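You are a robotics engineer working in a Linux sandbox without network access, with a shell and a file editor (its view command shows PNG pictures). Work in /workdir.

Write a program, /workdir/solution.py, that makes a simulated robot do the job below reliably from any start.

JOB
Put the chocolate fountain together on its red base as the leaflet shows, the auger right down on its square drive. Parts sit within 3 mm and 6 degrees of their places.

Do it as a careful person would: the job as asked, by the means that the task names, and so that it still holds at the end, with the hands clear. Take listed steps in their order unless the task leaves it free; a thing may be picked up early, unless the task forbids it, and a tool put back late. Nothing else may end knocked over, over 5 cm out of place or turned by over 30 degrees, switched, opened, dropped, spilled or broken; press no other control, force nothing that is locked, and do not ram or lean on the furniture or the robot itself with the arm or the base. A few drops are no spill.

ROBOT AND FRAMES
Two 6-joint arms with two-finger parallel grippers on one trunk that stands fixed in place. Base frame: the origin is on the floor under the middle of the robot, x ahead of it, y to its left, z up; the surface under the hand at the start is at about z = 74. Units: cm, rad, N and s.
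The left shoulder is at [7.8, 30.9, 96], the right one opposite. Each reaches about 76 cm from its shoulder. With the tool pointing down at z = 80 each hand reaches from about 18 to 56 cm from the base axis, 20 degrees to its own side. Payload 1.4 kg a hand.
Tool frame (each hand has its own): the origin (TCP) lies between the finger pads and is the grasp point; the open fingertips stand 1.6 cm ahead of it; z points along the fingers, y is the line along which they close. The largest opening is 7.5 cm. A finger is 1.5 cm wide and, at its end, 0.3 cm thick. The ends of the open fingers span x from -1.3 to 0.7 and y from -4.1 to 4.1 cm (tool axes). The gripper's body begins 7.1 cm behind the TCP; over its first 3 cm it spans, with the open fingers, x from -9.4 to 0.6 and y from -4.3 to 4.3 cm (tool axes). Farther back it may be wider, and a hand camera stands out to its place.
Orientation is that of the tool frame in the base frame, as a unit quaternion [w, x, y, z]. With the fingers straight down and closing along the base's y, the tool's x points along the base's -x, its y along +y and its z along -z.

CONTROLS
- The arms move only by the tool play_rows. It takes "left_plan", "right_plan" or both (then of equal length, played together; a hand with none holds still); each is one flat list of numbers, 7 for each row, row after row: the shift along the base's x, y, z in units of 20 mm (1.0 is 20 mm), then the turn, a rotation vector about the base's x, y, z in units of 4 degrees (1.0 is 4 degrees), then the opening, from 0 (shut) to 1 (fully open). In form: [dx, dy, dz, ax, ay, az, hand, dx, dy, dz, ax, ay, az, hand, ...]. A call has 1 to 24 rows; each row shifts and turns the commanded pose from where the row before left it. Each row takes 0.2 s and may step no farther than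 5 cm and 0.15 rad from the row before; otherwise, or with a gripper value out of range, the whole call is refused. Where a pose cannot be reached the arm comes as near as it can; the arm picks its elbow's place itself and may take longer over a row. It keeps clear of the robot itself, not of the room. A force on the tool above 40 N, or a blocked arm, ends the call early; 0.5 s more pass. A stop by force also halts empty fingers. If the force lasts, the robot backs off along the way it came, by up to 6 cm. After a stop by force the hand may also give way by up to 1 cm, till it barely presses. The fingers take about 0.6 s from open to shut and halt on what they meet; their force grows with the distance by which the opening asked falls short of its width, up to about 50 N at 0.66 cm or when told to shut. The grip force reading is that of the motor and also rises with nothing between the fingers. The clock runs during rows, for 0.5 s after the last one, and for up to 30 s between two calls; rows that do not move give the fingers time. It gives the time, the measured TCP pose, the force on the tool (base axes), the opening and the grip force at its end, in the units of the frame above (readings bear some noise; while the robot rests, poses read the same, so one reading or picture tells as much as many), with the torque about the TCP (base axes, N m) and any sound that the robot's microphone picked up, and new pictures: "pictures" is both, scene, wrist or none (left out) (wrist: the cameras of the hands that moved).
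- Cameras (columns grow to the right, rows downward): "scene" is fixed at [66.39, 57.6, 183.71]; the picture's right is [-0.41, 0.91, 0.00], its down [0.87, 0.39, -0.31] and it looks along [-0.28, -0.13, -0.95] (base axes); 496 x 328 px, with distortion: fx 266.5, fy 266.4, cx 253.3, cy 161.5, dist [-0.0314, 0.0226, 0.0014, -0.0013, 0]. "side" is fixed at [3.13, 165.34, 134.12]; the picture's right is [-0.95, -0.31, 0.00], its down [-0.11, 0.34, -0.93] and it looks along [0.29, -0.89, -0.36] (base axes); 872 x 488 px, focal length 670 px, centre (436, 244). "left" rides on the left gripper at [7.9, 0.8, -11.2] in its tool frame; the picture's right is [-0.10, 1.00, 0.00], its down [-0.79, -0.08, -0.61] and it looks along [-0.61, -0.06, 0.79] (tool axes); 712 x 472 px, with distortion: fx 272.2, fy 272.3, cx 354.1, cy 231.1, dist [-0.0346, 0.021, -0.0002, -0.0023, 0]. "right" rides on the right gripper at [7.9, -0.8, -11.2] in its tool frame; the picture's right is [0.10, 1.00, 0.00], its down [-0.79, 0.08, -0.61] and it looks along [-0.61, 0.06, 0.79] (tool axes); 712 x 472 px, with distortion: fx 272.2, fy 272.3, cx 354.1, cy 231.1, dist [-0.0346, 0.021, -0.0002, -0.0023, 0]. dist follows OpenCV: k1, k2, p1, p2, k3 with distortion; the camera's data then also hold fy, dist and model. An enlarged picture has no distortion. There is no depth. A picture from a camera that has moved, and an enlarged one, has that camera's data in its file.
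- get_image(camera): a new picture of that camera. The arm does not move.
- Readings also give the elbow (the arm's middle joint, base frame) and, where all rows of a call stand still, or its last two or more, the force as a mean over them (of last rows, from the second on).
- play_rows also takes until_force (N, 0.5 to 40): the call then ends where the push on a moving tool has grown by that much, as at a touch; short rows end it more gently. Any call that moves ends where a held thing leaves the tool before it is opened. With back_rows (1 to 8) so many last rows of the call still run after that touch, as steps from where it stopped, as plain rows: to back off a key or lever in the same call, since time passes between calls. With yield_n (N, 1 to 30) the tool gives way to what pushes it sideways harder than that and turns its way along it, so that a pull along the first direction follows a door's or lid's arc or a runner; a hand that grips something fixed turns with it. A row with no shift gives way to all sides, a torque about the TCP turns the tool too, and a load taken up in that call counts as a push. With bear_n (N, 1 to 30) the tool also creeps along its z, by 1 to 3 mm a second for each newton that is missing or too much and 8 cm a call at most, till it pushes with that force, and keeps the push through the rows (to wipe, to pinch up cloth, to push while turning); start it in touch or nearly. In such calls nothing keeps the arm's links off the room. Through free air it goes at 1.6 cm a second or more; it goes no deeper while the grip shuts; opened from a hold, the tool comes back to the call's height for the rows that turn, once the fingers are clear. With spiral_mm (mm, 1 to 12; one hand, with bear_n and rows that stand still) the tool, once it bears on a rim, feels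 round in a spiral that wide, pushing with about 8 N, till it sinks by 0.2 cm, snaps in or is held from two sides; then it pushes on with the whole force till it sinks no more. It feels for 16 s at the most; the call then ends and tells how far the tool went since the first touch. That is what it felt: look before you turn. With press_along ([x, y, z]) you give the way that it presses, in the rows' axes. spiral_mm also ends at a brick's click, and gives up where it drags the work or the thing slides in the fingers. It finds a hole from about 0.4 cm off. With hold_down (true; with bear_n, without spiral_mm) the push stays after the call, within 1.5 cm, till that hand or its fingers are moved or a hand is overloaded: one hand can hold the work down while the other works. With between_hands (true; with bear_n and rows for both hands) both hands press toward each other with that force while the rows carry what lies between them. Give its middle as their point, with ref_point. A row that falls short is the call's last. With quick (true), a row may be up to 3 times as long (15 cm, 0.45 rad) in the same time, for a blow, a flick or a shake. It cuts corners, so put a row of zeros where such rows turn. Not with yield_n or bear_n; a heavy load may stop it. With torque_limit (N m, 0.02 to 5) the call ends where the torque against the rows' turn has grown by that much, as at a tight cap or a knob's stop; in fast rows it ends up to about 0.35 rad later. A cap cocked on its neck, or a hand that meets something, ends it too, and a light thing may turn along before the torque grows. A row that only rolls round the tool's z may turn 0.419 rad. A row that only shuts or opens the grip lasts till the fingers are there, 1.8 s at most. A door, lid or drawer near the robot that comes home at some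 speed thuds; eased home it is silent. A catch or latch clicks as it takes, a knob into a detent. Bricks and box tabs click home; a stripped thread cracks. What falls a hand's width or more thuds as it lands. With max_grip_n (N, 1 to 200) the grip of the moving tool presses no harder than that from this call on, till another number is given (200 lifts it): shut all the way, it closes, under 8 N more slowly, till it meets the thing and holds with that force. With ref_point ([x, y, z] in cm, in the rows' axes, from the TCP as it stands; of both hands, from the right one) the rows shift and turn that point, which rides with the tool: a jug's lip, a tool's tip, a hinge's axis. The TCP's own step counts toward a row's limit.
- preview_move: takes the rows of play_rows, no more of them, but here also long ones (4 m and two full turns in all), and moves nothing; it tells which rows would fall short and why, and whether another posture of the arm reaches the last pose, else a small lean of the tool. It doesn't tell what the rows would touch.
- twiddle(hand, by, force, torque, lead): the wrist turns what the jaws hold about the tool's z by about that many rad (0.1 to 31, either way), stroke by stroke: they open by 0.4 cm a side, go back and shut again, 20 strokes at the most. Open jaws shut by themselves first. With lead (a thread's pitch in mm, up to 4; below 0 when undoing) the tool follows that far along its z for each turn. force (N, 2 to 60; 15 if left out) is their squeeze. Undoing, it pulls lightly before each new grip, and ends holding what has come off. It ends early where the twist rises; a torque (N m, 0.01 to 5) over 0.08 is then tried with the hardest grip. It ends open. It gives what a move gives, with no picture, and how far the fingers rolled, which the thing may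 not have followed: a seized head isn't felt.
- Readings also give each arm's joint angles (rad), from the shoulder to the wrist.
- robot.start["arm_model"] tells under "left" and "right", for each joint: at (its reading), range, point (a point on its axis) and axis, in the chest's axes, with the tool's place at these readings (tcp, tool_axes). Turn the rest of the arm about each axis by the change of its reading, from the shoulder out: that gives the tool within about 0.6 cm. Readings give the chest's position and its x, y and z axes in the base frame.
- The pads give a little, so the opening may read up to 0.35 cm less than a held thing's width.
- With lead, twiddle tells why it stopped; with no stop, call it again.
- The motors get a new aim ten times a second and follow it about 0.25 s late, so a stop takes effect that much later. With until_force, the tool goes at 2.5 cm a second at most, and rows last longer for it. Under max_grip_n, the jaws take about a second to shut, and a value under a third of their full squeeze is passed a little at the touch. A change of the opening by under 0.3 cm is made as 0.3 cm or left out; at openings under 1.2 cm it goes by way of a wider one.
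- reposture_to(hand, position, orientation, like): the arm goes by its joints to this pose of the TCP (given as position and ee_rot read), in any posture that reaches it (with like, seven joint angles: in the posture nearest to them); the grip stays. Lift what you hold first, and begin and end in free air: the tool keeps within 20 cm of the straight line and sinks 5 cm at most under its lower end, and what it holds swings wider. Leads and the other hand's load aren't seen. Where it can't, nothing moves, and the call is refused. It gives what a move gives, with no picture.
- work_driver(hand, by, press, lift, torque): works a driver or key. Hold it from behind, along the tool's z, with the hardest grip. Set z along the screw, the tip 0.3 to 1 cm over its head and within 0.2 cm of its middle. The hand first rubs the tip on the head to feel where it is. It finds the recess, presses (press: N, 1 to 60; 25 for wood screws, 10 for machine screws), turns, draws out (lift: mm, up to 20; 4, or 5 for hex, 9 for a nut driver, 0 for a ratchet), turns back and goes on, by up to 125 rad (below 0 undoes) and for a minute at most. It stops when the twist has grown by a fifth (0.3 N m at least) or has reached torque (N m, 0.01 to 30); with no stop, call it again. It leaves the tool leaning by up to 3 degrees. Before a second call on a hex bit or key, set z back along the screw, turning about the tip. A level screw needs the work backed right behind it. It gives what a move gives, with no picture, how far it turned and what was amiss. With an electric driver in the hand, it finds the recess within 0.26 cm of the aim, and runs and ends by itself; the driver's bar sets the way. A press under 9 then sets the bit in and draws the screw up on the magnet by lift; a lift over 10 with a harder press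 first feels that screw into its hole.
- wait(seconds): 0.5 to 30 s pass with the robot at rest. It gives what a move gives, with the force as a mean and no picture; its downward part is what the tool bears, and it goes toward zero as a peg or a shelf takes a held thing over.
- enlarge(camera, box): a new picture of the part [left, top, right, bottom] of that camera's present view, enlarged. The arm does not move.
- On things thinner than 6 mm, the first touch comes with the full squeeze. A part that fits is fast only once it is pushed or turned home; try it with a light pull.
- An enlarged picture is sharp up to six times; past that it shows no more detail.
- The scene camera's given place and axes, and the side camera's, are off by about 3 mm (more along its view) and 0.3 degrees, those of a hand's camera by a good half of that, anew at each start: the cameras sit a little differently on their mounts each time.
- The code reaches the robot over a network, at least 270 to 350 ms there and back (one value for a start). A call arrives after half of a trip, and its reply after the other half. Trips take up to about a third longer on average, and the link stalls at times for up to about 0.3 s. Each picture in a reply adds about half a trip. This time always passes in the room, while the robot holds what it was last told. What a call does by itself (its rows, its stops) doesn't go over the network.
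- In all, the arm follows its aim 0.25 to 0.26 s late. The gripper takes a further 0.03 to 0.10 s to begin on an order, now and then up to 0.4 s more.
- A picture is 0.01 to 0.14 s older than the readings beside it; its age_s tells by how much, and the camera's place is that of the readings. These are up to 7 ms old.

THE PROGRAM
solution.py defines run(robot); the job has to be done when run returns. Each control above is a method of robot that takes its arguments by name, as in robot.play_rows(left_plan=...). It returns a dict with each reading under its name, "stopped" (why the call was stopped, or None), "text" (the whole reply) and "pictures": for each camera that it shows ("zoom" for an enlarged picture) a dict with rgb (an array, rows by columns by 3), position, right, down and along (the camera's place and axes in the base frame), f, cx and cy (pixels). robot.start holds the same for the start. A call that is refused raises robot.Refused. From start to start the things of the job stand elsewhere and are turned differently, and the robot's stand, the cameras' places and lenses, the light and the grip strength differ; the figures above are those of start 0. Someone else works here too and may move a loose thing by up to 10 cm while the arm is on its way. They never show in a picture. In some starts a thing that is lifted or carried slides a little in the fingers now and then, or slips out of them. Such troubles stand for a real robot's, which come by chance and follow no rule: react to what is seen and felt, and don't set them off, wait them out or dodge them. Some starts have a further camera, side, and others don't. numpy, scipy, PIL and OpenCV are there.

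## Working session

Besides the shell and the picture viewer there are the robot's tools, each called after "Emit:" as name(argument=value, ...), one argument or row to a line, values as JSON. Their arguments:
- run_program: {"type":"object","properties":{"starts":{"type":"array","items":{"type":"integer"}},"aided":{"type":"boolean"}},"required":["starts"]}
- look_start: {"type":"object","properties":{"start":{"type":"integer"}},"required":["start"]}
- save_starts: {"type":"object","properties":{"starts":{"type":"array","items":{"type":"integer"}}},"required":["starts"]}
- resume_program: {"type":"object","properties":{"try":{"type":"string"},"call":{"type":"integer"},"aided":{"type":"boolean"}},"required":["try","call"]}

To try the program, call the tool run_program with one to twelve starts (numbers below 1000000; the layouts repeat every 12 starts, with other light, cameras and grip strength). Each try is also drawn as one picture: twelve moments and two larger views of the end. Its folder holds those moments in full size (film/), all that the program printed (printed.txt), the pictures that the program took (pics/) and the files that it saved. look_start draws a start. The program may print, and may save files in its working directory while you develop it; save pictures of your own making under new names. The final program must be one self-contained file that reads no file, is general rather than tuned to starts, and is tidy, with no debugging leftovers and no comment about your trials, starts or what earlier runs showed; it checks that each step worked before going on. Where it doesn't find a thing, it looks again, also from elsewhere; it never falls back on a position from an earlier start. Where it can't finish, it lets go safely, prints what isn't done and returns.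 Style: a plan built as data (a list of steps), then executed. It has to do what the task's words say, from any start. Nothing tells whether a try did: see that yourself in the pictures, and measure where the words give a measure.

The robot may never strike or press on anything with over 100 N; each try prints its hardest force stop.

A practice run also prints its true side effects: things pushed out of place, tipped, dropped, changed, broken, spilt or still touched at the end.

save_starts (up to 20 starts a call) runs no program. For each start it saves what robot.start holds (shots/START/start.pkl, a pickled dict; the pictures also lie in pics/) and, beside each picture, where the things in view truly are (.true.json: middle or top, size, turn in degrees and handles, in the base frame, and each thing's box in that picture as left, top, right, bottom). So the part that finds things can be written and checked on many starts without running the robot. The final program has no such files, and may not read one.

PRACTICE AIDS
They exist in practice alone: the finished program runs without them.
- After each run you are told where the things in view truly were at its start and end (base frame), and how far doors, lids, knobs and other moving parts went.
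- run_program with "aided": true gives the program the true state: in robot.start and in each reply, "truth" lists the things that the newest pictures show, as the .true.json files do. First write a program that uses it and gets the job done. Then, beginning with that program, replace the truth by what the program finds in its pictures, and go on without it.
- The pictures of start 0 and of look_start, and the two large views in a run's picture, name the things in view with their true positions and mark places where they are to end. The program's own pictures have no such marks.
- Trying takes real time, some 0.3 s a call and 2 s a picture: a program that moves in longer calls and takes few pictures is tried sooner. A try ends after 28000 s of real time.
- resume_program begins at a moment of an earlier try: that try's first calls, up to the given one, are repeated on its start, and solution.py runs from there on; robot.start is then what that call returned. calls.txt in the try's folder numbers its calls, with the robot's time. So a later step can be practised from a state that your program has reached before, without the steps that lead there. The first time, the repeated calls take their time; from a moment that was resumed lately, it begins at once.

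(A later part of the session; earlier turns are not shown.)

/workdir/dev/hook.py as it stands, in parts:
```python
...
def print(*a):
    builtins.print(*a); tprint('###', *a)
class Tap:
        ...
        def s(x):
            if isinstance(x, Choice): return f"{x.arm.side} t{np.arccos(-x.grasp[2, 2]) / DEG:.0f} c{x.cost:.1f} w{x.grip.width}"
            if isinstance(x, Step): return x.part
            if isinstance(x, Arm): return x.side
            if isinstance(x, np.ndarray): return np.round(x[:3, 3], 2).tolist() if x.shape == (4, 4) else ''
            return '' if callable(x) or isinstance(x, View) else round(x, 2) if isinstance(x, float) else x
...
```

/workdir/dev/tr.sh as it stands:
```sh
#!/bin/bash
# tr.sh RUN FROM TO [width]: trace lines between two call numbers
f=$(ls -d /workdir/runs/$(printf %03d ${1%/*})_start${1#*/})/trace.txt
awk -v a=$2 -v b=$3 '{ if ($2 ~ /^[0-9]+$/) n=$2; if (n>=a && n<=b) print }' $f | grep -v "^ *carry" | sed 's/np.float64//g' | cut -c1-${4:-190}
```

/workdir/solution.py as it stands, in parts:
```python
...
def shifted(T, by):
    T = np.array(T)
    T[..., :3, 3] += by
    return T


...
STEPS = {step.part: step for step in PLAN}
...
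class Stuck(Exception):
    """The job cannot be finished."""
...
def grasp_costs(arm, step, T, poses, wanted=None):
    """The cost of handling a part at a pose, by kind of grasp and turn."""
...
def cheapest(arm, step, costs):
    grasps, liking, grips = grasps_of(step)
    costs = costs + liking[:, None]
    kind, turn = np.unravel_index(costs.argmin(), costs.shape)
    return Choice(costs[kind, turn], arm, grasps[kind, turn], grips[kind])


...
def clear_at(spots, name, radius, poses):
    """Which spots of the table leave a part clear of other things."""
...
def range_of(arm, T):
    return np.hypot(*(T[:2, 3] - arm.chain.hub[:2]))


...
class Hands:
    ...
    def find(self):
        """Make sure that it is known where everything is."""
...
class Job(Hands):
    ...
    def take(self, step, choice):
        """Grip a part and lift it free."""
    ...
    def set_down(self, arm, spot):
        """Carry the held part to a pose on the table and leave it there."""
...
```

Emit:
run_program(
  starts=[135,98,224,156,157,158,159,160,161,162,163,165],
  aided=true,
)

```text
start 135: the program ran to its end; ended at 760 s after 481 calls; force stops 0; side effects: none; picture: runs/029_start135/film.png
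truly, at the start (base frame, cm): fountain base middle [51.5, 6.5, 79.1], turned -137.0 degrees; fountain bowl middle [66.6, 25.4, 76.1], turned -53.0 degrees; fountain auger middle [25.8, -5.8, 83.2], turned -138.0 degrees; fountain tower middle [43.3, 17.0, 81.7], turned -29.0 degrees; large fountain tier middle [41.3, -15.1, 75.6], turned -130.0 degrees; middle fountain tier middle [34.6, -35.8, 75.6], turned -20.0 degrees; small fountain tier middle [66.3, -7.0, 75.6], turned 131.0 degrees; fountain crown middle [72.9, 3.8, 75.3], turned 77.0 degrees; peg board middle [29.5, -2.5, 75.1], turned -138.0 degrees
truly, at the end (base frame, cm): fountain base middle [51.5, 6.5, 79.1], turned -137.0 degrees; fountain bowl middle [51.8, 6.2, 83.1], turned -74.0 degrees; fountain auger middle [51.8, 6.2, 91.0], turned -138.0 degrees; fountain tower middle [51.8, 6.2, 89.1], turned -40.0 degrees; large fountain tier middle [51.9, 6.2, 86.9], turned -110.0 degrees; middle fountain tier middle [51.9, 6.2, 90.1], turned 92.0 degrees; small fountain tier middle [51.9, 6.2, 93.1], turned 151.0 degrees; fountain crown middle [51.8, 6.2, 97.1], turned 47.0 degrees; leaflet middle [-1.5, -93.2, 87.3], turned -135.0 degrees
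middle: the middle has been moved
real 1344s calls 481 cpu 86 {'play_rows': 802, 'get_image': 227, 'enlarge': 19, 'wait': 180}

start 98: the program ran to its end; ended at 780 s after 498 calls; force stops 0; side effects: none; picture: runs/029_start98/film.png
truly, at the start (base frame, cm): fountain base middle [48.0, 9.7, 79.1], turned -132.0 degrees; fountain bowl middle [64.5, 26.2, 76.1], turned 38.0 degrees; fountain auger middle [22.9, -8.3, 83.2], turned -146.0 degrees; fountain tower middle [29.9, -6.7, 82.7], turned -142.0 degrees; large fountain tier middle [55.5, -18.7, 75.6], turned 54.0 degrees; middle fountain tier middle [36.3, -24.3, 75.6], turned -126.0 degrees; small fountain tier middle [64.1, -6.4, 75.6], turned -42.0 degrees; fountain crown middle [76.1, 10.3, 75.3], turned 43.0 degrees; peg board middle [27.0, -5.4, 75.1], turned -146.0 degrees
truly, at the end (base frame, cm): fountain base middle [56.9, 7.2, 79.1], turned -131.0 degrees; fountain bowl middle [57.2, 6.8, 83.1], turned 14.0 degrees; fountain auger middle [57.2, 6.9, 91.0], turned -137.0 degrees; fountain tower middle [57.3, 6.8, 89.1], turned -107.0 degrees; large fountain tier middle [57.3, 6.8, 86.9], turned 78.0 degrees; middle fountain tier middle [57.3, 6.8, 90.1], turned -91.0 degrees; small fountain tier middle [57.3, 6.9, 93.1], turned -47.0 degrees; fountain crown middle [57.3, 6.9, 97.1], turned 12.0 degrees; star die middle [-18.0, -66.8, 77.1], turned -135.0 degrees; leaflet middle [-1.5, -93.2, 87.3], turned -135.0 degrees; parts block middle [-21.6, -70.4, 75.5], turned -135.0 degrees; barrel seal middle [-21.6, -54.8, 74.2], turned -135.0 degrees
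bowl: the base has been moved
real 1384s calls 498 cpu 70 {'play_rows': 834, 'get_image': 230, 'enlarge': 27, 'wait': 194}

start 224: the program ran to its end; ended at 853 s after 510 calls; force stops 0; side effects: none; picture: runs/029_start224/film.png
truly, at the start (base frame, cm): fountain base middle [46.9, 8.8, 79.1], turned -134.0 degrees; fountain bowl middle [65.7, 29.3, 76.1], turned 164.0 degrees; fountain auger middle [27.2, -6.2, 83.2], turned -164.0 degrees; fountain tower middle [33.1, -24.3, 76.2], turned 177.0 degrees; large fountain tier middle [54.5, -17.1, 75.6], turned 119.0 degrees; middle fountain tier middle [24.2, -22.1, 75.6], turned 136.0 degrees; small fountain tier middle [68.8, 2.8, 75.6], turned -6.0 degrees; fountain crown middle [79.8, 19.3, 75.3], turned -39.0 degrees; peg board middle [32.0, -4.9, 75.1], turned -164.0 degrees
truly, at the end (base frame, cm): fountain base middle [46.9, 8.8, 79.1], turned -134.0 degrees; fountain bowl middle [47.3, 8.5, 83.1], turned 139.0 degrees; fountain auger middle [47.2, 8.5, 91.0], turned -137.0 degrees; fountain tower middle [47.3, 8.6, 89.1], turned 34.0 degrees; large fountain tier middle [47.3, 8.6, 86.9], turned 155.0 degrees; middle fountain tier middle [47.4, 8.5, 90.1], turned -170.0 degrees; small fountain tier middle [47.3, 8.6, 93.1], turned 4.0 degrees; fountain crown middle [47.3, 8.5, 97.1], turned -59.0 degrees; star die middle [-18.0, -66.8, 77.1], turned -135.0 degrees; barrel seal middle [-21.6, -54.8, 74.2], turned -135.0 degrees; parts block middle [-21.6, -70.4, 75.5], turned -135.0 degrees; leaflet middle [-1.5, -93.2, 87.3], turned -135.0 degrees
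bowl: the crown is out of reach for that grasp
auger: the crown is not where it was
real 1502s calls 510 cpu 97 {'play_rows': 857, 'get_image': 242, 'enlarge': 95, 'wait': 184}

start 156: the program ran to its end; ended at 676 s after 466 calls; force stops 0; side effects: none; picture: runs/029_start156/film.png
truly, at the start (base frame, cm): fountain base middle [38.1, 51.8, 79.1], turned -83.0 degrees; fountain bowl middle [35.5, 72.9, 76.1], turned -176.0 degrees; fountain auger middle [27.3, 23.1, 83.2], turned -87.0 degrees; fountain tower middle [22.8, 52.8, 81.7], turned -172.0 degrees; large fountain tier middle [40.7, 34.6, 75.6], turned -90.0 degrees; middle fountain tier middle [48.8, 14.4, 75.6], turned -132.0 degrees; small fountain tier middle [58.2, 49.8, 75.6], turned -110.0 degrees; fountain crown middle [52.2, 83.7, 75.3], turned -61.0 degrees; peg board middle [27.0, 28.1, 75.1], turned -87.0 degrees
truly, at the end (base frame, cm): fountain base middle [38.1, 51.8, 79.1], turned -83.0 degrees; fountain bowl middle [38.5, 51.9, 83.1], turned 159.0 degrees; fountain auger middle [38.5, 51.9, 91.0], turned 7.0 degrees; fountain tower middle [38.5, 51.9, 89.1], turned 123.0 degrees; large fountain tier middle [38.5, 51.9, 86.9], turned -115.0 degrees; middle fountain tier middle [38.6, 51.9, 90.1], turned -77.0 degrees; small fountain tier middle [38.6, 51.9, 93.1], turned -110.0 degrees; fountain crown middle [38.6, 51.9, 97.1], turned -33.0 degrees; press barrel middle [28.5, -66.0, 79.0], turned -90.0 degrees
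bowl: the base has been moved
real 1181s calls 466 cpu 59 {'play_rows': 694, 'get_image': 211, 'enlarge': 31, 'wait': 172}

start 157: the program ran to its end; ended at 616 s after 394 calls; force stops 0; side effects: none; picture: runs/029_start157/film.png
truly, at the start (base frame, cm): fountain base middle [39.4, 45.4, 79.1], turned -92.0 degrees; fountain bowl middle [30.4, 72.4, 76.1], turned -60.0 degrees; fountain auger middle [29.4, 15.2, 83.2], turned -85.0 degrees; fountain tower middle [26.4, 44.2, 81.7], turned -3.0 degrees; large fountain tier middle [47.8, 27.0, 75.6], turned -76.0 degrees; middle fountain tier middle [43.0, 4.1, 75.6], turned 27.0 degrees; small fountain tier middle [52.1, 60.4, 75.6], turned -82.0 degrees; fountain crown middle [54.1, 41.2, 75.3], turned 168.0 degrees; peg board middle [28.9, 20.1, 75.1], turned -85.0 degrees
truly, at the end (base frame, cm): fountain base middle [39.4, 45.4, 79.1], turned -92.0 degrees; fountain bowl middle [39.9, 45.4, 83.1], turned -95.0 degrees; fountain auger middle [39.9, 45.3, 91.0], turned -2.0 degrees; fountain tower middle [39.9, 45.4, 89.1], turned -38.0 degrees; large fountain tier middle [40.0, 45.5, 86.9], turned -27.0 degrees; middle fountain tier middle [40.0, 45.5, 90.1], turned 86.0 degrees; small fountain tier middle [40.0, 45.4, 93.1], turned -62.0 degrees; fountain crown middle [39.9, 45.5, 97.1], turned 102.0 degrees; press barrel middle [28.5, -71.0, 79.0], turned -90.0 degrees; press piston middle [28.5, -60.0, 75.5], turned -90.0 degrees; barrel seal middle [28.5, -49.0, 74.2], turned -90.0 degrees
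real 1025s calls 394 cpu 64 {'play_rows': 598, 'get_image': 171, 'enlarge': 30, 'wait': 147}

start 158: the program ran to its end; ended at 809 s after 444 calls; force stops 0; side effects: none; picture: runs/029_start158/film.png
truly, at the start (base frame, cm): fountain base middle [48.0, 9.7, 79.1], turned -132.0 degrees; fountain bowl middle [64.5, 26.2, 76.1], turned 38.0 degrees; fountain auger middle [22.9, -8.3, 83.2], turned -146.0 degrees; fountain tower middle [29.9, -6.7, 82.7], turned -142.0 degrees; large fountain tier middle [55.5, -18.7, 75.6], turned 54.0 degrees; middle fountain tier middle [36.3, -24.3, 75.6], turned -126.0 degrees; small fountain tier middle [64.1, -6.4, 75.6], turned -42.0 degrees; fountain crown middle [76.1, 10.3, 75.3], turned 43.0 degrees; peg board middle [27.0, -5.4, 75.1], turned -146.0 degrees
truly, at the end (base frame, cm): fountain base middle [49.3, 0.4, 79.1], turned -133.0 degrees; fountain bowl middle [49.6, 0.2, 83.1], turned 3.0 degrees; fountain auger middle [49.6, 0.2, 91.0], turned -133.0 degrees; fountain tower middle [49.6, 0.2, 89.1], turned -117.0 degrees; large fountain tier middle [49.7, 0.2, 86.9], turned 98.0 degrees; middle fountain tier middle [49.6, 0.1, 90.1], turned -101.0 degrees; small fountain tier middle [49.6, 0.2, 93.1], turned -72.0 degrees; fountain crown middle [49.6, 0.2, 97.1], turned 55.0 degrees; star die middle [-18.0, -66.8, 77.1], turned -135.0 degrees; leaflet middle [-1.5, -93.2, 87.3], turned -135.0 degrees; parts block middle [-21.6, -70.4, 75.5], turned -135.0 degrees
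bowl: the base has been moved
real 1429s calls 444 cpu 124 {'play_rows': 853, 'get_image': 219, 'enlarge': 29, 'wait': 173}

start 159: the program ran to its end; ended at 768 s after 479 calls; force stops 0; side effects: none; picture: runs/029_start159/film.png
truly, at the start (base frame, cm): fountain base middle [51.5, 6.5, 79.1], turned -137.0 degrees; fountain bowl middle [66.6, 25.4, 76.1], turned -53.0 degrees; fountain auger middle [25.8, -5.8, 83.2], turned -138.0 degrees; fountain tower middle [43.3, 17.0, 81.7], turned -29.0 degrees; large fountain tier middle [41.3, -15.1, 75.6], turned -130.0 degrees; middle fountain tier middle [34.6, -35.8, 75.6], turned -20.0 degrees; small fountain tier middle [66.3, -7.0, 75.6], turned 131.0 degrees; fountain crown middle [72.9, 3.8, 75.3], turned 77.0 degrees; peg board middle [29.5, -2.5, 75.1], turned -138.0 degrees
truly, at the end (base frame, cm): fountain base middle [51.5, 6.5, 79.1], turned -137.0 degrees; fountain bowl middle [51.8, 6.2, 83.1], turned -74.0 degrees; fountain auger middle [51.8, 6.1, 91.0], turned -138.0 degrees; fountain tower middle [51.8, 6.2, 89.1], turned -35.0 degrees; large fountain tier middle [51.9, 6.2, 86.9], turned -110.0 degrees; middle fountain tier middle [51.8, 6.2, 90.1], turned 70.0 degrees; small fountain tier middle [51.9, 6.2, 93.1], turned 151.0 degrees; fountain crown middle [51.9, 6.1, 97.1], turned 58.0 degrees; leaflet middle [-1.5, -93.2, 87.3], turned -135.0 degrees
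bowl: the crown is out of reach for that grasp
real 1374s calls 479 cpu 81 {'play_rows': 822, 'get_image': 229, 'enlarge': 27, 'wait': 186}

start 160: the program ran to its end; ended at 634 s after 396 calls; force stops 0; side effects: none; picture: runs/029_start160/film.png
truly, at the start (base frame, cm): fountain base middle [37.8, 45.4, 79.1], turned -86.0 degrees; fountain bowl middle [32.5, 70.1, 76.1], turned -86.0 degrees; fountain auger middle [29.2, 16.7, 83.2], turned -90.0 degrees; fountain tower middle [30.1, 22.1, 82.7], turned -106.0 degrees; large fountain tier middle [42.0, 28.0, 75.6], turned -91.0 degrees; middle fountain tier middle [56.9, 10.4, 75.6], turned 120.0 degrees; small fountain tier middle [57.9, 55.4, 75.6], turned -106.0 degrees; fountain crown middle [58.5, 71.1, 75.3], turned 85.0 degrees; peg board middle [29.2, 21.7, 75.1], turned -90.0 degrees
truly, at the end (base frame, cm): fountain base middle [37.8, 45.4, 79.1], turned -86.0 degrees; fountain bowl middle [38.3, 45.4, 83.1], turned -120.0 degrees; fountain auger middle [38.3, 45.4, 91.0], turned 3.0 degrees; fountain tower middle [38.3, 45.4, 89.1], turned -31.0 degrees; large fountain tier middle [38.4, 45.4, 86.9], turned -136.0 degrees; middle fountain tier middle [38.4, 45.4, 90.1], turned 160.0 degrees; small fountain tier middle [38.3, 45.5, 93.1], turned -64.0 degrees; fountain crown middle [38.3, 45.4, 97.1], turned 70.0 degrees; press barrel middle [28.5, -71.0, 79.0], turned -90.0 degrees
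real 1165s calls 396 cpu 77 {'play_rows': 664, 'get_image': 189, 'enlarge': 43, 'wait': 164}

start 161: the program ran to its end; ended at 814 s after 481 calls; force stops 0; side effects: none; picture: runs/029_start161/film.png
truly, at the start (base frame, cm): fountain base middle [51.1, 6.6, 79.1], turned -137.0 degrees; fountain bowl middle [64.0, 25.0, 76.1], turned -135.0 degrees; fountain auger middle [25.0, -8.8, 83.2], turned -144.0 degrees; fountain tower middle [37.3, 11.7, 81.7], turned -160.0 degrees; large fountain tier middle [49.6, -18.9, 75.6], turned -144.0 degrees; middle fountain tier middle [30.4, -26.8, 75.6], turned -23.0 degrees; small fountain tier middle [71.6, 8.7, 75.6], turned 52.0 degrees; fountain crown middle [59.9, -4.0, 75.3], turned -38.0 degrees; peg board middle [29.0, -5.9, 75.1], turned -144.0 degrees
truly, at the end (base frame, cm): fountain base middle [51.1, 6.6, 79.1], turned -137.0 degrees; fountain bowl middle [51.4, 6.3, 83.1], turned -168.0 degrees; fountain auger middle [51.4, 6.2, 91.0], turned -137.0 degrees; fountain tower middle [51.4, 6.2, 89.1], turned -159.0 degrees; large fountain tier middle [51.4, 6.2, 86.9], turned -124.0 degrees; middle fountain tier middle [51.5, 6.2, 90.1], turned 11.0 degrees; small fountain tier middle [51.5, 6.2, 93.1], turned 57.0 degrees; fountain crown middle [51.4, 6.2, 97.1], turned -92.0 degrees; star die middle [-18.0, -66.8, 77.1], turned -135.0 degrees; leaflet middle [-1.5, -93.2, 87.3], turned -135.0 degrees; barrel seal middle [-21.6, -54.8, 74.2], turned -135.0 degrees; parts block middle [-21.6, -70.4, 75.5], turned -135.0 degrees
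   STOPPED 259 stopped in row 4 (left hand): the held thing left the tool; the comman
middle: the middle is not where it was
middle: the middle has been moved
small: the crown is out of reach for that grasp
real 1347s calls 481 cpu 97 {'play_rows': 810, 'get_image': 212, 'enlarge': 35, 'wait': 166}

start 162: the program ran to its end; ended at 917 s after 552 calls; force stops 0; side effects: none; picture: runs/029_start162/film.png
truly, at the start (base frame, cm): fountain base middle [51.9, 10.7, 79.1], turned 39.0 degrees; fountain bowl middle [67.6, 28.7, 76.1], turned -38.0 degrees; fountain auger middle [27.9, -6.1, 83.2], turned -137.0 degrees; fountain tower middle [35.1, 4.7, 82.7], turned 51.0 degrees; large fountain tier middle [46.0, -13.8, 75.6], turned 53.0 degrees; middle fountain tier middle [32.3, -24.1, 75.6], turned -140.0 degrees; small fountain tier middle [66.8, -5.7, 75.6], turned -74.0 degrees; fountain crown middle [77.7, 12.2, 75.3], turned 136.0 degrees; peg board middle [31.6, -2.6, 75.1], turned -137.0 degrees
truly, at the end (base frame, cm): fountain base middle [51.9, 10.7, 79.1], turned 39.0 degrees; fountain bowl middle [51.7, 11.1, 83.1], turned -58.0 degrees; fountain auger middle [51.7, 11.1, 91.0], turned -141.0 degrees; fountain tower middle [51.8, 11.1, 89.1], turned 71.0 degrees; large fountain tier middle [51.8, 11.1, 86.9], turned 83.0 degrees; middle fountain tier middle [51.8, 11.1, 90.1], turned -100.0 degrees; small fountain tier middle [51.8, 11.1, 93.1], turned -54.0 degrees; fountain crown middle [51.8, 11.0, 97.1], turned 126.0 degrees; star die middle [-18.0, -66.8, 77.1], turned -135.0 degrees; barrel seal middle [-21.6, -54.8, 74.2], turned -135.0 degrees; leaflet middle [-1.5, -93.2, 87.3], turned -135.0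 degrees; parts block middle [-21.6, -70.4, 75.5], turned -135.0 degrees
real 1630s calls 552 cpu 85 {'play_rows': 1001, 'get_image': 264, 'enlarge': 22, 'wait': 232}

start 163: the program ran to its end; ended at 681 s after 436 calls; force stops 0; side effects: none; picture: runs/029_start163/film.png
truly, at the start (base frame, cm): fountain base middle [50.8, 9.1, 79.1], turned -153.0 degrees; fountain bowl middle [65.5, 29.1, 76.1], turned 169.0 degrees; fountain auger middle [25.7, -5.8, 83.2], turned -132.0 degrees; fountain tower middle [36.5, -10.5, 81.7], turned -136.0 degrees; large fountain tier middle [46.0, -18.9, 75.6], turned -39.0 degrees; middle fountain tier middle [31.0, -32.0, 75.6], turned -162.0 degrees; small fountain tier middle [69.0, -0.3, 75.6], turned -9.0 degrees; fountain crown middle [79.7, 19.5, 75.3], turned 136.0 degrees; peg board middle [29.1, -2.1, 75.1], turned -132.0 degrees
truly, at the end (base frame, cm): fountain base middle [50.8, 9.1, 79.1], turned -153.0 degrees; fountain bowl middle [51.1, 8.7, 83.1], turned 142.0 degrees; fountain auger middle [51.1, 8.7, 91.0], turned -63.0 degrees; fountain tower middle [51.1, 8.7, 89.1], turned -110.0 degrees; large fountain tier middle [51.2, 8.6, 86.9], turned -14.0 degrees; middle fountain tier middle [51.1, 8.6, 90.1], turned -117.0 degrees; small fountain tier middle [51.2, 8.7, 93.1], turned 3.0 degrees; fountain crown middle [51.1, 8.6, 97.1], turned 142.0 degrees; leaflet middle [-1.5, -93.2, 87.3], turned -135.0 degrees
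real 1102s calls 436 cpu 63 {'play_rows': 655, 'get_image': 193, 'enlarge': 20, 'wait': 148}

start 165: the program ran to its end; ended at 729 s after 461 calls; force stops 0; side effects: none; picture: runs/029_start165/film.png
truly, at the start (base frame, cm): fountain base middle [40.2, 46.8, 79.1], turned -85.0 degrees; fountain bowl middle [38.3, 78.7, 76.1], turned -77.0 degrees; fountain auger middle [33.2, 16.6, 83.2], turned -91.0 degrees; fountain tower middle [31.0, 23.3, 82.7], turned -71.0 degrees; large fountain tier middle [52.9, 27.9, 75.6], turned -117.0 degrees; middle fountain tier middle [53.1, 9.6, 75.6], turned -76.0 degrees; small fountain tier middle [58.9, 50.2, 75.6], turned -63.0 degrees; fountain crown middle [58.2, 78.1, 75.3], turned 77.0 degrees; peg board middle [33.3, 21.6, 75.1], turned -91.0 degrees
truly, at the end (base frame, cm): fountain base middle [40.2, 46.8, 79.1], turned -85.0 degrees; fountain bowl middle [40.7, 46.9, 83.1], turned -112.0 degrees; fountain auger middle [40.6, 46.9, 91.0], turned 4.0 degrees; fountain tower middle [40.7, 47.0, 89.1], turned 4.0 degrees; large fountain tier middle [40.7, 47.0, 86.9], turned -122.0 degrees; middle fountain tier middle [40.7, 47.0, 90.1], turned -27.0 degrees; small fountain tier middle [40.7, 47.0, 93.1], turned -94.0 degrees; fountain crown middle [40.7, 46.9, 97.1], turned 119.0 degrees
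bowl: the crown has slid in the fingers
real 1248s calls 461 cpu 69 {'play_rows': 732, 'get_image': 212, 'enlarge': 29, 'wait': 184}
```

```bash
cd /workdir && cat dev/far.py && grep -n "^take\|^set_down\|^rake\|^put_away" runs/029_start{224,159,161,165}/trace.txt | cut -c1-150; ls runs/029_start135 | head -20
```

```text
# ---- injected: far parts
_rng = np.random.default_rng()
_spares = STEPS['crown'].spares
_crown = PLAN[-1]; _state = {'pushed': False}
_crown.spares.clear() if False else None
_detours = detours
def detours(job, steps):
    yield from _detours(job, [s for s in steps if s.part != 'crown' or _state['pushed']])
_rake = Job.rake
def rake(self, arm, step):
    if not _state['pushed']:
        _state['pushed'] = True; T = self.poses['crown']; _haul = Prospect.haul; _stop = Prospect.stopover
        def stopover(pr, T, able, leaving, ground, may_lie):
            for _ in range(300):
                a = _rng.uniform(0, 7); P = shifted(T, _rng.uniform(7, 10) * np.array([np.cos(a), np.sin(a), 0]))
                if min(range_of(x, P) for x in pr.arms) > 78.5 and P[1, 3] < 88:
                    c = leaving(P)
                    if c.cost < np.inf: print('INJECTED push to', P[:2, 3].round(1), round(range_of(arm, P), 1)); return c, P
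            return None, None
        Prospect.stopover = stopover
        try: _rake(self, arm, step)
        finally: Prospect.stopover = _stop
        self.go(arm, arm.lifted)
    _rake(self, arm, step)
Job.rake = rake
_stranded = stranded
def stranded(job, steps):
    if steps[0].part == 'auger' and not _state['pushed']: return [STEPS['crown']]
    return _stranded(job, steps)
_carry_out = carry_out
def carry_out(job, steps):
    if steps[0].part == 'tower': raise Stuck('TEST ENDS: auger is on')
    _carry_out(job, steps)
runs/029_start224/trace.txt:12:take 33 t=16 crown left t55 c15.2 w0.65
runs/029_start224/trace.txt:22:take 60 t=97 bowl left t38 c1.7 w3.3
runs/029_start224/trace.txt:60:take 114 t=173 crown left t60 c11.4 w0.65
runs/029_start224/trace.txt:80:take 153 t=242 auger left t32 c0.6 w1.04
runs/029_start224/trace.txt:87:rake 170 t=268 left crown
runs/029_start224/trace.txt:147:take 240 t=400 tower right t57 c1.8 w3.8
runs/029_start224/trace.txt:195:take 299 t=493 large right t54 c0.8 w5.1
runs/029_start224/trace.txt:236:take 352 t=572 middle left t45 c0.9 w4.6
runs/029_start224/trace.txt:275:take 405 t=668 small right t56 c1.9 w4.1
runs/029_start224/trace.txt:313:take 461 t=762 crown left t42 c0.5 w5.4
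runs/029_start159/trace.txt:12:take 19 t=16 crown left t38 c9.3 w0.65
runs/029_start159/trace.txt:20:take 35 t=68 crown left t44 c9.6 w0.65
runs/029_start159/trace.txt:27:set_down 50 t=88 left [50.0, 21.0, 74.0]
runs/029_start159/trace.txt:35:take 61 t=110 bowl left t38 c1.7 w3.3
runs/029_start159/trace.txt:80:take 118 t=194 auger left t40 c1.1 w1.04
runs/029_start159/trace.txt:109:take 160 t=269 tower left t51 c1.0 w3.8
runs/029_start159/trace.txt:158:take 224 t=380 large right t54 c1.0 w5.1
runs/029_start159/trace.txt:222:take 297 t=483 middle right t52 c1.9 w4.6
runs/029_start159/trace.txt:287:take 375 t=596 small right t52 c1.2 w4.1
runs/029_start159/trace.txt:324:take 422 t=666 crown left t42 c0.7 w5.4
runs/029_start161/trace.txt:16:take 33 t=57 bowl left t38 c1.6 w3.3
runs/029_start161/trace.txt:54:take 85 t=130 auger left t32 c0.8 w1.04
runs/029_start161/trace.txt:83:take 127 t=205 tower left t45 c0.9 w3.8
runs/029_start161/trace.txt:127:take 181 t=285 large left t54 c0.8 w5.1
runs/029_start161/trace.txt:168:take 236 t=367 middle left t45 c0.9 w4.6
runs/029_start161/trace.txt:181:take 265 t=417 middle left t45 c0.9 w4.6
runs/029_start161/trace.txt:189:take 280 t=460 middle left t45 c0.8 w4.6
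runs/029_start161/trace.txt:228:take 328 t=527 crown right t54 c4.5 w5.4
runs/029_start161/trace.txt:237:take 346 t=567 small left t52 c1.6 w4.1
runs/029_start161/trace.txt:275:take 396 t=656 crown right t54 c4.3 w5.4
runs/029_start161/trace.txt:283:set_down 415 t=698 right [50.0, -15.0, 74.0]
runs/029_start161/trace.txt:291:take 426 t=715 crown left t42 c0.6 w5.4
runs/029_start165/trace.txt:12:take 19 t=17 crown left t54 c6.2 w5.4
runs/029_start165/trace.txt:29:take 63 t=104 crown left t44 c8.9 w0.65
runs/029_start165/trace.txt:36:set_down 80 t=131 left [50.0, 66.0, 74.0]
runs/029_start165/trace.txt:44:take 91 t=148 bowl left t38 c1.6 w3.3
runs/029_start165/trace.txt:89:take 149 t=234 auger left t32 c0.6 w1.04
runs/029_start165/trace.txt:118:take 189 t=306 tower left t45 c1.1 w3.8
runs/029_start165/trace.txt:162:take 242 t=390 large left t54 c1.1 w5.1
runs/029_start165/trace.txt:210:take 301 t=482 middle left t45 c0.8 w4.6
runs/029_start165/trace.txt:249:take 354 t=565 small left t45 c1.2 w4.1
runs/029_start165/trace.txt:300:take 416 t=658 crown left t42 c0.4 w5.4
calls.txt
film
film.png
log.pkl
look0019.jpg
look0023.jpg
look0028.jpg
look0031.jpg
look0034.jpg
look0038.jpg
look0043.jpg
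look0050.jpg
look0055.jpg
look0058.jpg
look0062.jpg
look0066.jpg
look0070.jpg
look0074.jpg
look0081.jpg
look0087.jpg
```

```bash
cd /workdir && bash dev/tr.sh 29/224 0 240 200
```

```text
park 0 t=0 left 95
park 2 t=7 right 95
  hunt 6 base True 2.7s [(48, 8, 0.9)] err[0.31, -0.21, -0.0] tilt 0.0/0
  hunt 12 bowl True 18.8s [(66, 29, 0.72), (37, -2, 0.21), (35, 3, 0.18), (63, 6, 0.18), (36, 3, 0.17), (38, -3, 0.15)] err[0.2, -0.2, -0.06] tilt 0.1/0
  hunt 13 large True 2.8s [(55, -17, 0.91)] err[0.3, -0.19, -0.0] tilt 0.1/0
  hunt 14 middle True 3.0s [(24, -22, 0.78)] err[0.25, -0.21, -0.0] tilt 0.0/0
  hunt 15 small True 3.5s [(69, 3, 0.91)] err[0.27, -0.17, -0.0] tilt 0.0/0
  hunt 16 board True 2.2s [(32, -5, 0.9)] err[0.23, -0.14, 0.06] tilt 0.1/0 yaw 180
  hunt 22 auger True 17.8s [(27, -7, 0.55), (27, -3, 0.26), (27, -9, 0.37), (25, -6, 0.23), (41, -5, 0.28), (26, -5, 0.3)] err[0.07, -0.81, 0.01] tilt 0.0/0 yaw 174
  hunt 32 tower True 34.8s [(76, 22, 0.2), (78, 23, 0.2), (37, -21, 0.2), (58, 29, 0.17), (41, 13, 0.16), (14, -20, 0.42), (14, -26, 0.39), (13, -43, 0.38), (38, -33, 0.25), (31, -17, 0.74)] err[0.33,
  hunt 33 crown True 4.0s [(80, 19, 0.89)] err[0.22, -0.17, 0.05] tilt 0.0/0
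take 33 t=16 crown left t55 c15.2 w0.65
chase 36 t=66 tower scene 
  hunt 46 tower False 18.5s [(37, -21, 0.2), (33, -18, 0.21), (34, -13, 0.16), (30, -14, 0.2), (26, -15, 0.24), (31, -17, 0.31), (35, -31, 0.28), (32, -17, 0.21), (31, -17, 0.3), (35, -20, 0.2)] 
  glance 46 20.8s base:0.92/48 bowl:0.81/190 large:0.71/108 middle:0.68/79 small:0.72/82 board:0.97/104 auger:0.65/77 tower:0.46/60 crown:0.77/51
  look 48 l w7.51 [64.3, 25.0, 92.3] corr [0.08, -0.09, 0.88] 3.68deg bowl:0.91/275 small:0.84/163 crown:0.66/131 large:0.94/26
  glance 50 2.2s base:0.00/0 bowl:0.80/268 large:0.72/108 middle:0.70/79 small:0.00/0 board:0.67/72 auger:0.68/77 tower:0.51/60 crown:0.77/56
  look 52 l w7.51 [63.3, 16.4, 91.3] corr [-0.11, -0.12, -0.13] 0.21deg bowl:0.86/440 small:0.81/175 crown:0.71/133
  glance 56 1.9s base:0.88/19 bowl:0.79/252 large:0.70/108 middle:0.69/79 small:0.00/0 board:0.91/104 auger:0.67/76 tower:0.52/60 crown:0.76/56
  look 58 l w2.18 [72.4, 19.0, 79.2] corr [-0.51, 0.04, 0.02] 0.10deg bowl:0.78/550 crown:0.79/213
### bowl: the crown is out of reach for that grasp
take 60 t=97 bowl left t38 c1.7 w3.3
  glance 64 1.8s base:0.85/65 bowl:0.84/123 large:0.71/108 middle:0.69/79 small:0.72/84 board:0.97/104 auger:0.68/77 tower:0.53/60 crown:0.78/56
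  look 67 l w5.47 [63.5, 29.0, 80.5] corr [0.25, -0.11, 0.38] 0.68deg bowl:0.76/509 small:0.79/115
  look 70 l w5.47 [65.4, 29.2, 78.6] corr [0.01, 0.01, -0.02] 0.11deg bowl:0.74/578 small:0.81/76 crown:0.75/26
  look 73 l w5.47 [65.6, 29.1, 76.3] corr [0.01, 0.03, -0.01] 0.05deg bowl:0.76/536 small:0.70/64
  look 77 l w3.13 [64.7, 29.0, 77.2] corr [-0.02, -0.02, -0.01] 0.17deg bowl:0.74/508 small:0.80/86
      held bowl off seat [17.39, 20.73, -6.21] moved [-0.1, -0.01, -0.02] 0.2deg err[0.4, -0.16, 0.04] tilt 2.8/3 | err[0.31, -0.21, -0.0]
seat 77 t=124 left bowl
  glance 79 1.9s base:0.81/36 large:0.70/108 middle:0.69/79 small:0.72/84 board:0.92/24 auger:0.73/45 tower:0.52/60 crown:0.79/56
  look 81 l w3.13 [37.7, 12.7, 89.5] corr [0.04, -0.07, 0.04] 0.07deg bowl:0.73/512 board:0.96/135 tower:0.64/67 auger:0.55/31
      held bowl off seat [-9.57, 4.31, 6.06] moved [0.01, -0.0, 0.0] 0.5deg err[0.27, -0.29, 0.01] tilt 0.9/1 | err[0.31, -0.21, -0.0]
chase 83 t=135 tower scene 
  hunt 89 tower True 12.6s [(37, -21, 0.19), (30, -14, 0.23), (33, -13, 0.18), (33, -18, 0.19), (27, -13, 0.26), (31, -17, 0.73)] err[0.33, -0.18, 0.03] tilt 94.5/94
  glance 89 14.0s base:0.00/0 large:0.71/91 middle:0.68/79 small:0.73/84 board:0.00/0 auger:0.69/35 tower:0.43/60 crown:0.79/56
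thread 89 t=135 left bowl  10.0 0.13
  look 91 l w3.13 [46.9, 8.7, 87.1] corr [0.08, -0.03, 0.05] 0.23deg bowl:0.73/512 base:0.88/130 board:0.94/78
      held bowl off seat [-0.33, 0.31, 3.75] moved [0.0, -0.0, 0.0] 0.0deg err[0.26, -0.26, -0.0] tilt 1.3/1 | err[0.26, -0.26, -0.0]
  look 98 l w3.13 [47.4, 8.4, 88.2] corr [-0.03, -0.04, -0.01] 0.09deg bowl:0.71/513 base:0.87/131 board:0.99/60 large:0.94/46
      held bowl off seat [0.13, 0.02, 4.86] moved [-0.0, 0.0, 0.0] 0.0deg err[0.3, -0.36, 0.01] tilt 0.3/0 | err[0.29, -0.3, 0.0]
  look 104 l w3.13 [47.3, 8.3, 85.7] corr [-0.06, 0.01, -0.09] 0.11deg bowl:0.72/512 base:0.89/128 board:0.94/83
      held bowl off seat [0.03, -0.08, 2.3] moved [0.0, -0.0, -0.0] 0.0deg err[0.33, -0.37, -0.04] tilt 0.1/0 | err[0.3, -0.32, 0.0]
home 104 t=159 left bowl 
  look 109 l w3.13 [47.3, 8.3, 83.3] corr [0.02, -0.01, -0.01] 0.03deg bowl:0.73/517 board:0.88/101 base:0.86/72
      held bowl off seat [0.09, -0.01, -0.05] moved [0.0, 0.0, -0.0] 0.2deg err[0.38, -0.31, -0.1] tilt 0.1/0 | err[0.3, -0.32, 0.0]
inspect 112 t=172 left bowl
  look 114 l w5.54 [47.6, 8.2, 90.7] corr [0.03, -0.01, 0.1] 0.10deg bowl:0.77/456 large:0.79/131 crown:0.65/95
take 114 t=173 crown left t60 c11.4 w0.65
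  glance 118 2.1s base:0.67/225 large:0.71/108 middle:0.70/79 small:0.72/84 board:0.97/88 auger:0.67/77 tower:0.56/60 crown:0.79/52
  look 120 l w2.14 [73.9, 21.4, 79.8] corr [0.01, -0.0, 0.08] 0.10deg crown:0.79/230
  look 123 l w2.14 [76.0, 20.8, 78.2] corr [-0.01, 0.02, 0.0] 0.02deg crown:0.80/223
  look 127 l w2.14 [76.9, 20.2, 76.7] corr [-0.11, -0.02, 0.01] 0.02deg crown:0.80/231
### auger: the crown is not where it was
park 130 t=201 left 95
park 133 t=215 right 95
  hunt 135 crown True 1.6s [(84, 20, 0.87)] err[0.2, -0.13, 0.05] tilt 0.0/0
  glance 138 2.5s base:0.71/207 large:0.71/78 middle:0.69/79 small:0.71/84 board:0.00/0 auger:0.66/16 tower:0.52/53 crown:0.77/56
  look 140 l w2.11 [45.5, 8.3, 91.2] corr [0.05, -0.0, -0.04] 0.11deg bowl:0.78/445 large:0.81/155 crown:0.68/87 board:0.98/75 tower:0.69/32
read_turn 140 t=228 left  drive [47.52, 8.2, 82.7]  
   turn drive 0.77 46.2 [-0.11  0.08  0.11  0.    0.   -0.07] 
read_twirl 141 t=228 left auger
chase 143 t=234 tower scene 
  hunt 150 tower True 16.5s [(36, -21, 0.19), (32, -17, 0.2), (33, -13, 0.2), (29, -16, 0.2), (40, -22, 0.11), (36, -31, 0.27), (31, -17, 0.75)] err[0.33, -0.18, 0.03] tilt 94.5/94
  glance 150 18.3s base:0.68/284 large:0.71/108 middle:0.71/79 small:0.73/84 board:0.96/88 auger:0.68/77 tower:0.46/60 crown:0.78/56
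  look 152 l w2.11 [22.2, 0.1, 92.5] corr [-0.06, 0.2, -0.27] 0.28deg auger:0.55/231 bowl:0.71/215 large:0.78/164 middle:0.79/159 board:0.98/97 tower:0.64/80 base:0.77/29
read_turn 152 t=242 left  auger [28.0, -7.46, 75.1]  
   turn auger 0.62 14.6 [-0.54  0.94 -0.26  0.   -0.    0.29] err[0.26, -0.36, -0.16] tilt 0.3/0 yaw -1
take 153 t=242 auger left t32 c0.6 w1.04
  glance 156 1.5s base:0.71/284 large:0.71/108 middle:0.00/0 small:0.74/84 board:0.96/89 auger:0.77/56 tower:0.57/60 crown:0.76/56
  look 158 l w3.2 [26.9, -5.5, 96.3] corr [0.08, -0.04, 0.14] 0.20deg bowl:0.79/221 middle:0.85/203 large:0.83/183 auger:0.73/163 board:0.92/130 tower:0.68/104
  look 161 l w3.2 [27.2, -6.1, 92.5] corr [-0.0, 0.02, -0.0] 0.13deg auger:0.66/240 middle:0.85/216 bowl:0.79/205 large:0.80/193 tower:0.65/111 board:0.95/113
  look 166 l w3.2 [27.2, -6.2, 90.2] corr [-0.02, 0.02, -0.05] 0.07deg auger:0.63/301 middle:0.83/220 bowl:0.72/205 large:0.80/192 board:0.96/160 tower:0.62/95 base:0.80/25
  look 170 l w0.85 [27.2, -6.1, 92.7] corr [0.04, 0.01, 0.06] 0.10deg auger:0.63/259 middle:0.83/215 bowl:0.82/200 large:0.81/194 tower:0.64/111 board:0.95/102
      held auger off seat [-20.19, -14.64, -5.27] moved [0.04, -0.05, -0.07] 0.4deg err[0.21, -0.31, 0.03] tilt 0.5/0 yaw 1 | 
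rake 170 t=268 left crown
  glance 173 2.2s base:0.69/178 large:0.71/108 middle:0.69/81 small:0.71/84 board:0.98/93 tower:0.55/60 crown:0.78/56
  look 175 l w0.85 [63.1, 21.6, 89.9] corr [0.11, -0.01, 0.09] 0.16deg auger:0.66/262 small:0.75/98 crown:0.61/79
      held auger off seat [24.9, 12.14, -4.88] moved [0.04, 0.03, -0.02] 1.0deg err[0.36, -0.16, -0.07] tilt 36.4/37 yaw -4 | 
  look 178 l w0.85 [73.7, 20.9, 90.7] corr [-0.08, -0.01, -0.09] 0.02deg auger:0.65/263 crown:0.58/37
      held auger off seat [35.53, 11.44, -4.07] moved [0.01, -0.01, 0.01] 0.4deg err[0.34, -0.25, -0.09] tilt 36.7/37 yaw -4 | 
  look 181 l w0.85 [74.2, 21.1, 89.8] corr [0.0, 0.11, 0.01] 0.23deg auger:0.64/262 crown:0.72/45
      held auger off seat [36.23, 11.58, -4.78] moved [0.01, -0.01, 0.01] 0.1deg err[0.35, -0.18, 0.02] tilt 37.6/38 yaw -4 | 
  look 185 l w0.85 [68.8, 21.4, 87.5] corr [0.07, 0.01, 0.07] 0.07deg auger:0.68/217 crown:0.74/136 small:0.72/48
      held auger off seat [30.69, 11.85, -7.23] moved [-0.03, 0.02, -0.04] 1.2deg err[0.4, -0.22, -0.05] tilt 36.7/37 yaw -3 | 
  glance 186 2.1s base:0.67/199 large:0.70/108 middle:0.68/81 small:0.71/84 board:0.98/93 tower:0.50/60 crown:0.78/41
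  look 189 l w0.85 [63.2, 21.7, 87.8] corr [-0.03, 0.03, 0.01] 0.04deg auger:0.69/228 small:0.75/140 crown:0.73/131
      held auger off seat [25.11, 12.08, -6.95] moved [0.0, -0.01, -0.01] 1.4deg err[0.43, -0.25, -0.06] tilt 36.6/37 yaw -1 | 
  glance 190 2.0s base:0.70/192 large:0.71/108 middle:0.69/81 small:0.72/84 board:0.98/94 tower:0.57/60 crown:0.75/38
  look 193 l w0.85 [57.9, 21.9, 88.1] corr [-0.05, 0.08, 0.12] 0.11deg auger:0.65/245 small:0.77/177 crown:0.71/119 bowl:0.56/94
      held auger off seat [20.01, 12.23, -6.51] moved [0.04, -0.0, 0.0] 1.1deg err[0.39, -0.1, 0.02] tilt 37.2/38 yaw -1 | 
  glance 194 2.4s base:0.72/199 large:0.70/108 middle:0.70/81 small:0.73/84 board:0.98/92 tower:0.54/60 crown:0.79/38
  look 197 l w0.85 [53.1, 21.9, 88.1] corr [-0.14, 0.02, -0.06] 0.15deg auger:0.64/257 small:0.78/161 bowl:0.62/136 crown:0.71/114 base:0.70/40
      held auger off seat [15.42, 12.24, -6.35] moved [0.02, -0.01, 0.02] 0.9deg err[0.24, -0.08, 0.01] tilt 38.1/39 yaw -0 | 
  glance 198 4.4s base:0.70/213 large:0.69/108 middle:0.68/81 small:0.71/84 board:0.98/92 tower:0.55/60 crown:0.77/39
seat 199 t=325 left auger
  glance 201 1.8s base:0.70/244 large:0.70/108 middle:0.72/51 small:0.73/84 board:0.00/0 tower:0.59/25 crown:0.78/51
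  look 203 l w0.85 [38.1, 13.2, 102.5] corr [-0.03, -0.12, 0.04] 0.13deg auger:0.64/262 bowl:0.74/529 crown:0.74/98 tower:0.66/89 board:0.98/81 middle:0.89/47
      held auger off seat [-8.86, 4.74, 4.44] moved [-0.03, 0.04, 0.03] 0.6deg err[0.19, -0.3, 0.05] tilt 0.5/0 yaw 3 | 
  glance 205 1.4s base:0.72/239 large:0.74/41 middle:0.79/36 small:0.69/84 board:0.00/0 tower:0.00/14 crown:0.79/51
thread 205 t=339 left auger  10.0 0.12
  look 207 l w0.85 [46.8, 8.5, 100.8] corr [-0.03, -0.0, -0.01] 0.13deg auger:0.67/261 bowl:0.79/354 large:0.85/197 crown:0.72/112 small:0.75/107 tower:0.69/34
      held auger off seat [-0.31, -0.15, 2.73] moved [0.0, 0.01, 0.01] 0.4deg err[0.2, -0.22, 0.04] tilt 0.4/1 yaw 3 | 
  look 214 l w0.85 [47.3, 8.6, 100.8] corr [0.02, 0.02, -0.01] 0.08deg auger:0.67/261 bowl:0.80/339 large:0.86/198 small:0.75/109 crown:0.73/97 tower:0.76/30
      held auger off seat [0.28, -0.04, 2.74] moved [-0.0, 0.01, 0.0] 0.4deg err[0.22, -0.21, 0.05] tilt 0.1/1 yaw 3 | 
  look 220 l w0.85 [46.9, 8.6, 98.5] corr [0.02, 0.01, 0.01] 0.05deg auger:0.66/261 bowl:0.81/445 large:0.84/197 crown:0.75/126 small:0.68/99 tower:0.73/36
      held auger off seat [-0.1, 0.02, 0.43] moved [-0.0, -0.0, -0.01] 0.3deg err[0.27, -0.25, 0.04] tilt 0.1/1 yaw 4 | 
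home 220 t=357 left auger 
  look 224 l w0.85 [46.9, 8.6, 98.0] corr [-0.01, 0.0, 0.0] 0.05deg auger:0.64/261 bowl:0.80/463 large:0.81/197 crown:0.74/128 small:0.71/97 tower:0.73/35
      held auger off seat [-0.06, -0.01, -0.0] moved [-0.01, 0.01, -0.01] 0.2deg err[0.21, -0.29, 0.01] tilt 0.1/1 yaw 4 | 
inspect 227 t=370 left auger
  look 229 l w3.26 [46.3, 9.1, 104.3] corr [0.01, -0.01, 0.0] 0.07deg bowl:0.82/252 large:0.84/187 auger:0.71/150 small:0.77/112 crown:0.74/57 tower:0.61/40
park 229 t=371 left
  glance 234 1.5s base:0.72/331 large:0.71/108 middle:0.00/0 small:0.74/84 board:0.98/66 tower:0.51/22 crown:0.78/51
  look 236 r w7.51 [34.5, 1.5, 95.4] corr [0.57, -0.68, -0.86] 8.77deg bowl:0.77/528 auger:0.72/201 large:0.84/139 small:0.76/86 board:0.99/48
  glance 238 1.6s base:0.71/329 large:0.71/108 middle:0.69/74 small:0.74/84 board:0.98/93 tower:0.00/0 crown:0.78/51
  look 240 r w7.51 [38.6, -3.6, 96.4] corr [-0.2, -0.08, 0.23] 0.35deg bowl:0.80/542 auger:0.76/204 small:0.84/130 board:0.97/46
take 240 t=400 tower right t57 c1.8 w3.8
```

View /workdir/runs/029_start224/film.png

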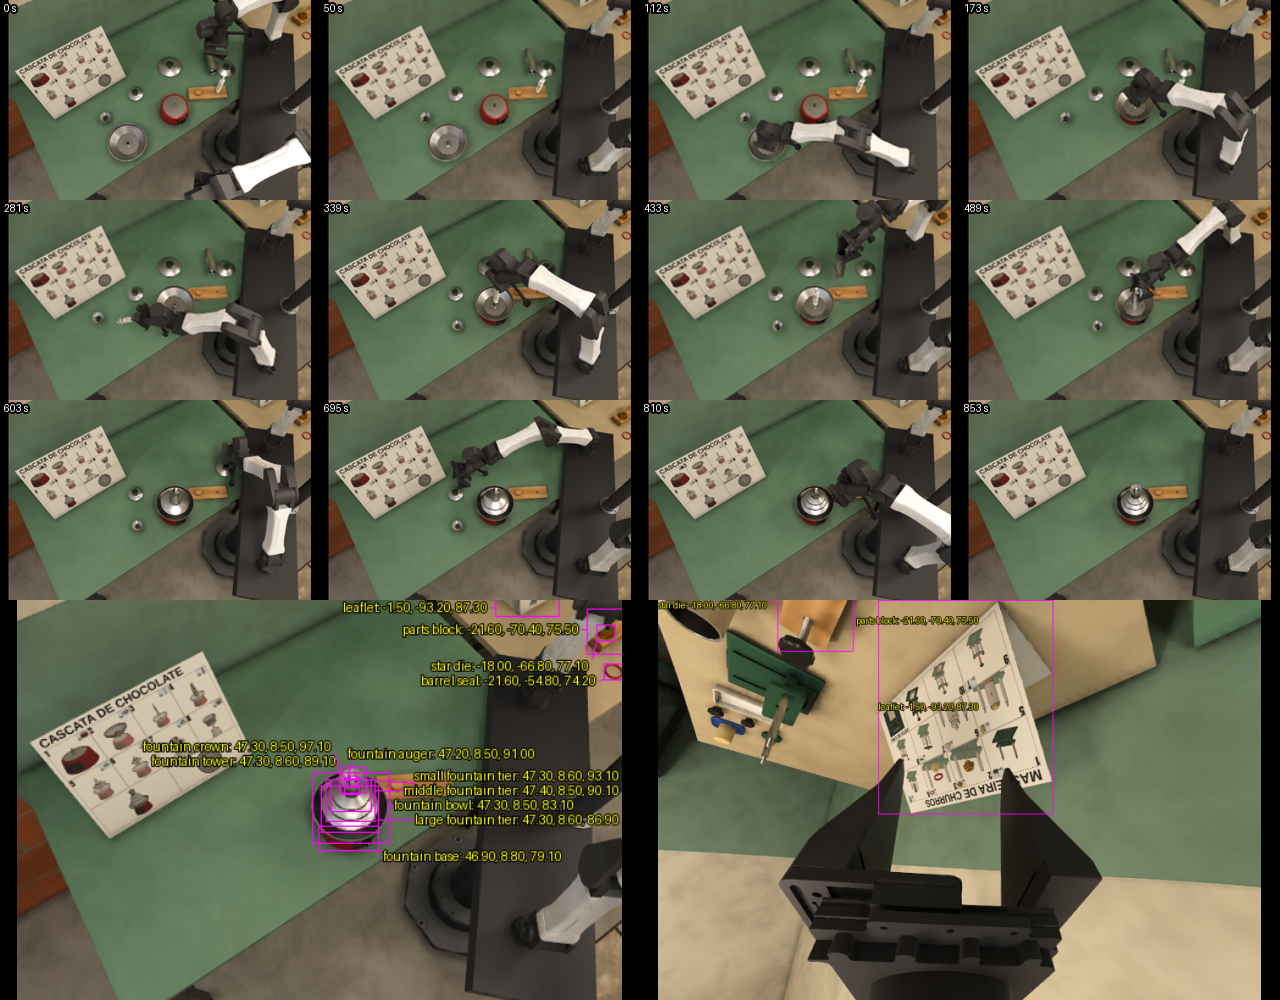

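```bash
cd /workdir && cat > dev/rim.py <<'EOF'

# ---- injected: the bowl is first carried far out by its rim
_rng = np.random.default_rng()
_state = {'pushed': False}
_attempt = attempt
def attempt(job, steps):
    if not _state['pushed']:
        _state['pushed'] = True
        job.find()
        step = STEPS['bowl']._replace(grips=STEPS['bowl'].spares); T = job.poses['bowl']
        best = None
        for arm in job.arms:
            taking = grasp_costs(arm, step, T, job.poses)
            if not np.isfinite(taking).any(): continue
            for _ in range(400):
                a = _rng.uniform(0, 7); P = shifted(T, _rng.uniform(6, 14) * np.array([np.cos(a), np.sin(a), 0]))
                r = min(range_of(x, P) for x in job.arms)
                if not (70 < r < 75.5 and P[1, 3] < 84 and clear_at(P[None, :3, 3], 'bowl', 10, job.poses)[0]): continue
                c = cheapest(arm, step, taking + grasp_costs(arm, step, P, job.poses).min(1)[:, None])
                if c.cost < np.inf: best = c, P; break
            if best: break
        if best is None:
            arm = min(job.arms, key=partial(range_of, T=T))
            c = cheapest(arm, step, grasp_costs(arm, step, T, job.poses)); best = c, shifted(T, [0.5, 0, 0])
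        c, P = best
        print('INJECTED carry to', P[:2, 3].round(1), round(range_of(c.arm, P), 1), c.cost)
        job.take(STEPS['bowl'], c); job.set_down(c.arm, P)
    _attempt(job, steps)
_detours = detours
def detours(job, steps):
    yield from _detours(job, [s for s in steps if s.part == 'bowl'])
_carry_out = carry_out
def carry_out(job, steps):
    if steps[0].part == 'auger': raise Stuck('TEST ENDS: bowl is on')
    _carry_out(job, steps)
EOF
python3 build.py dev/hook.py dev/rim.py && python3 -c "import ast;ast.parse(open('solution.py').read())"; sed -n 1,80p src/b_shapes.py | grep -n -i -A8 "bowl"
```

```text
(no output)
```

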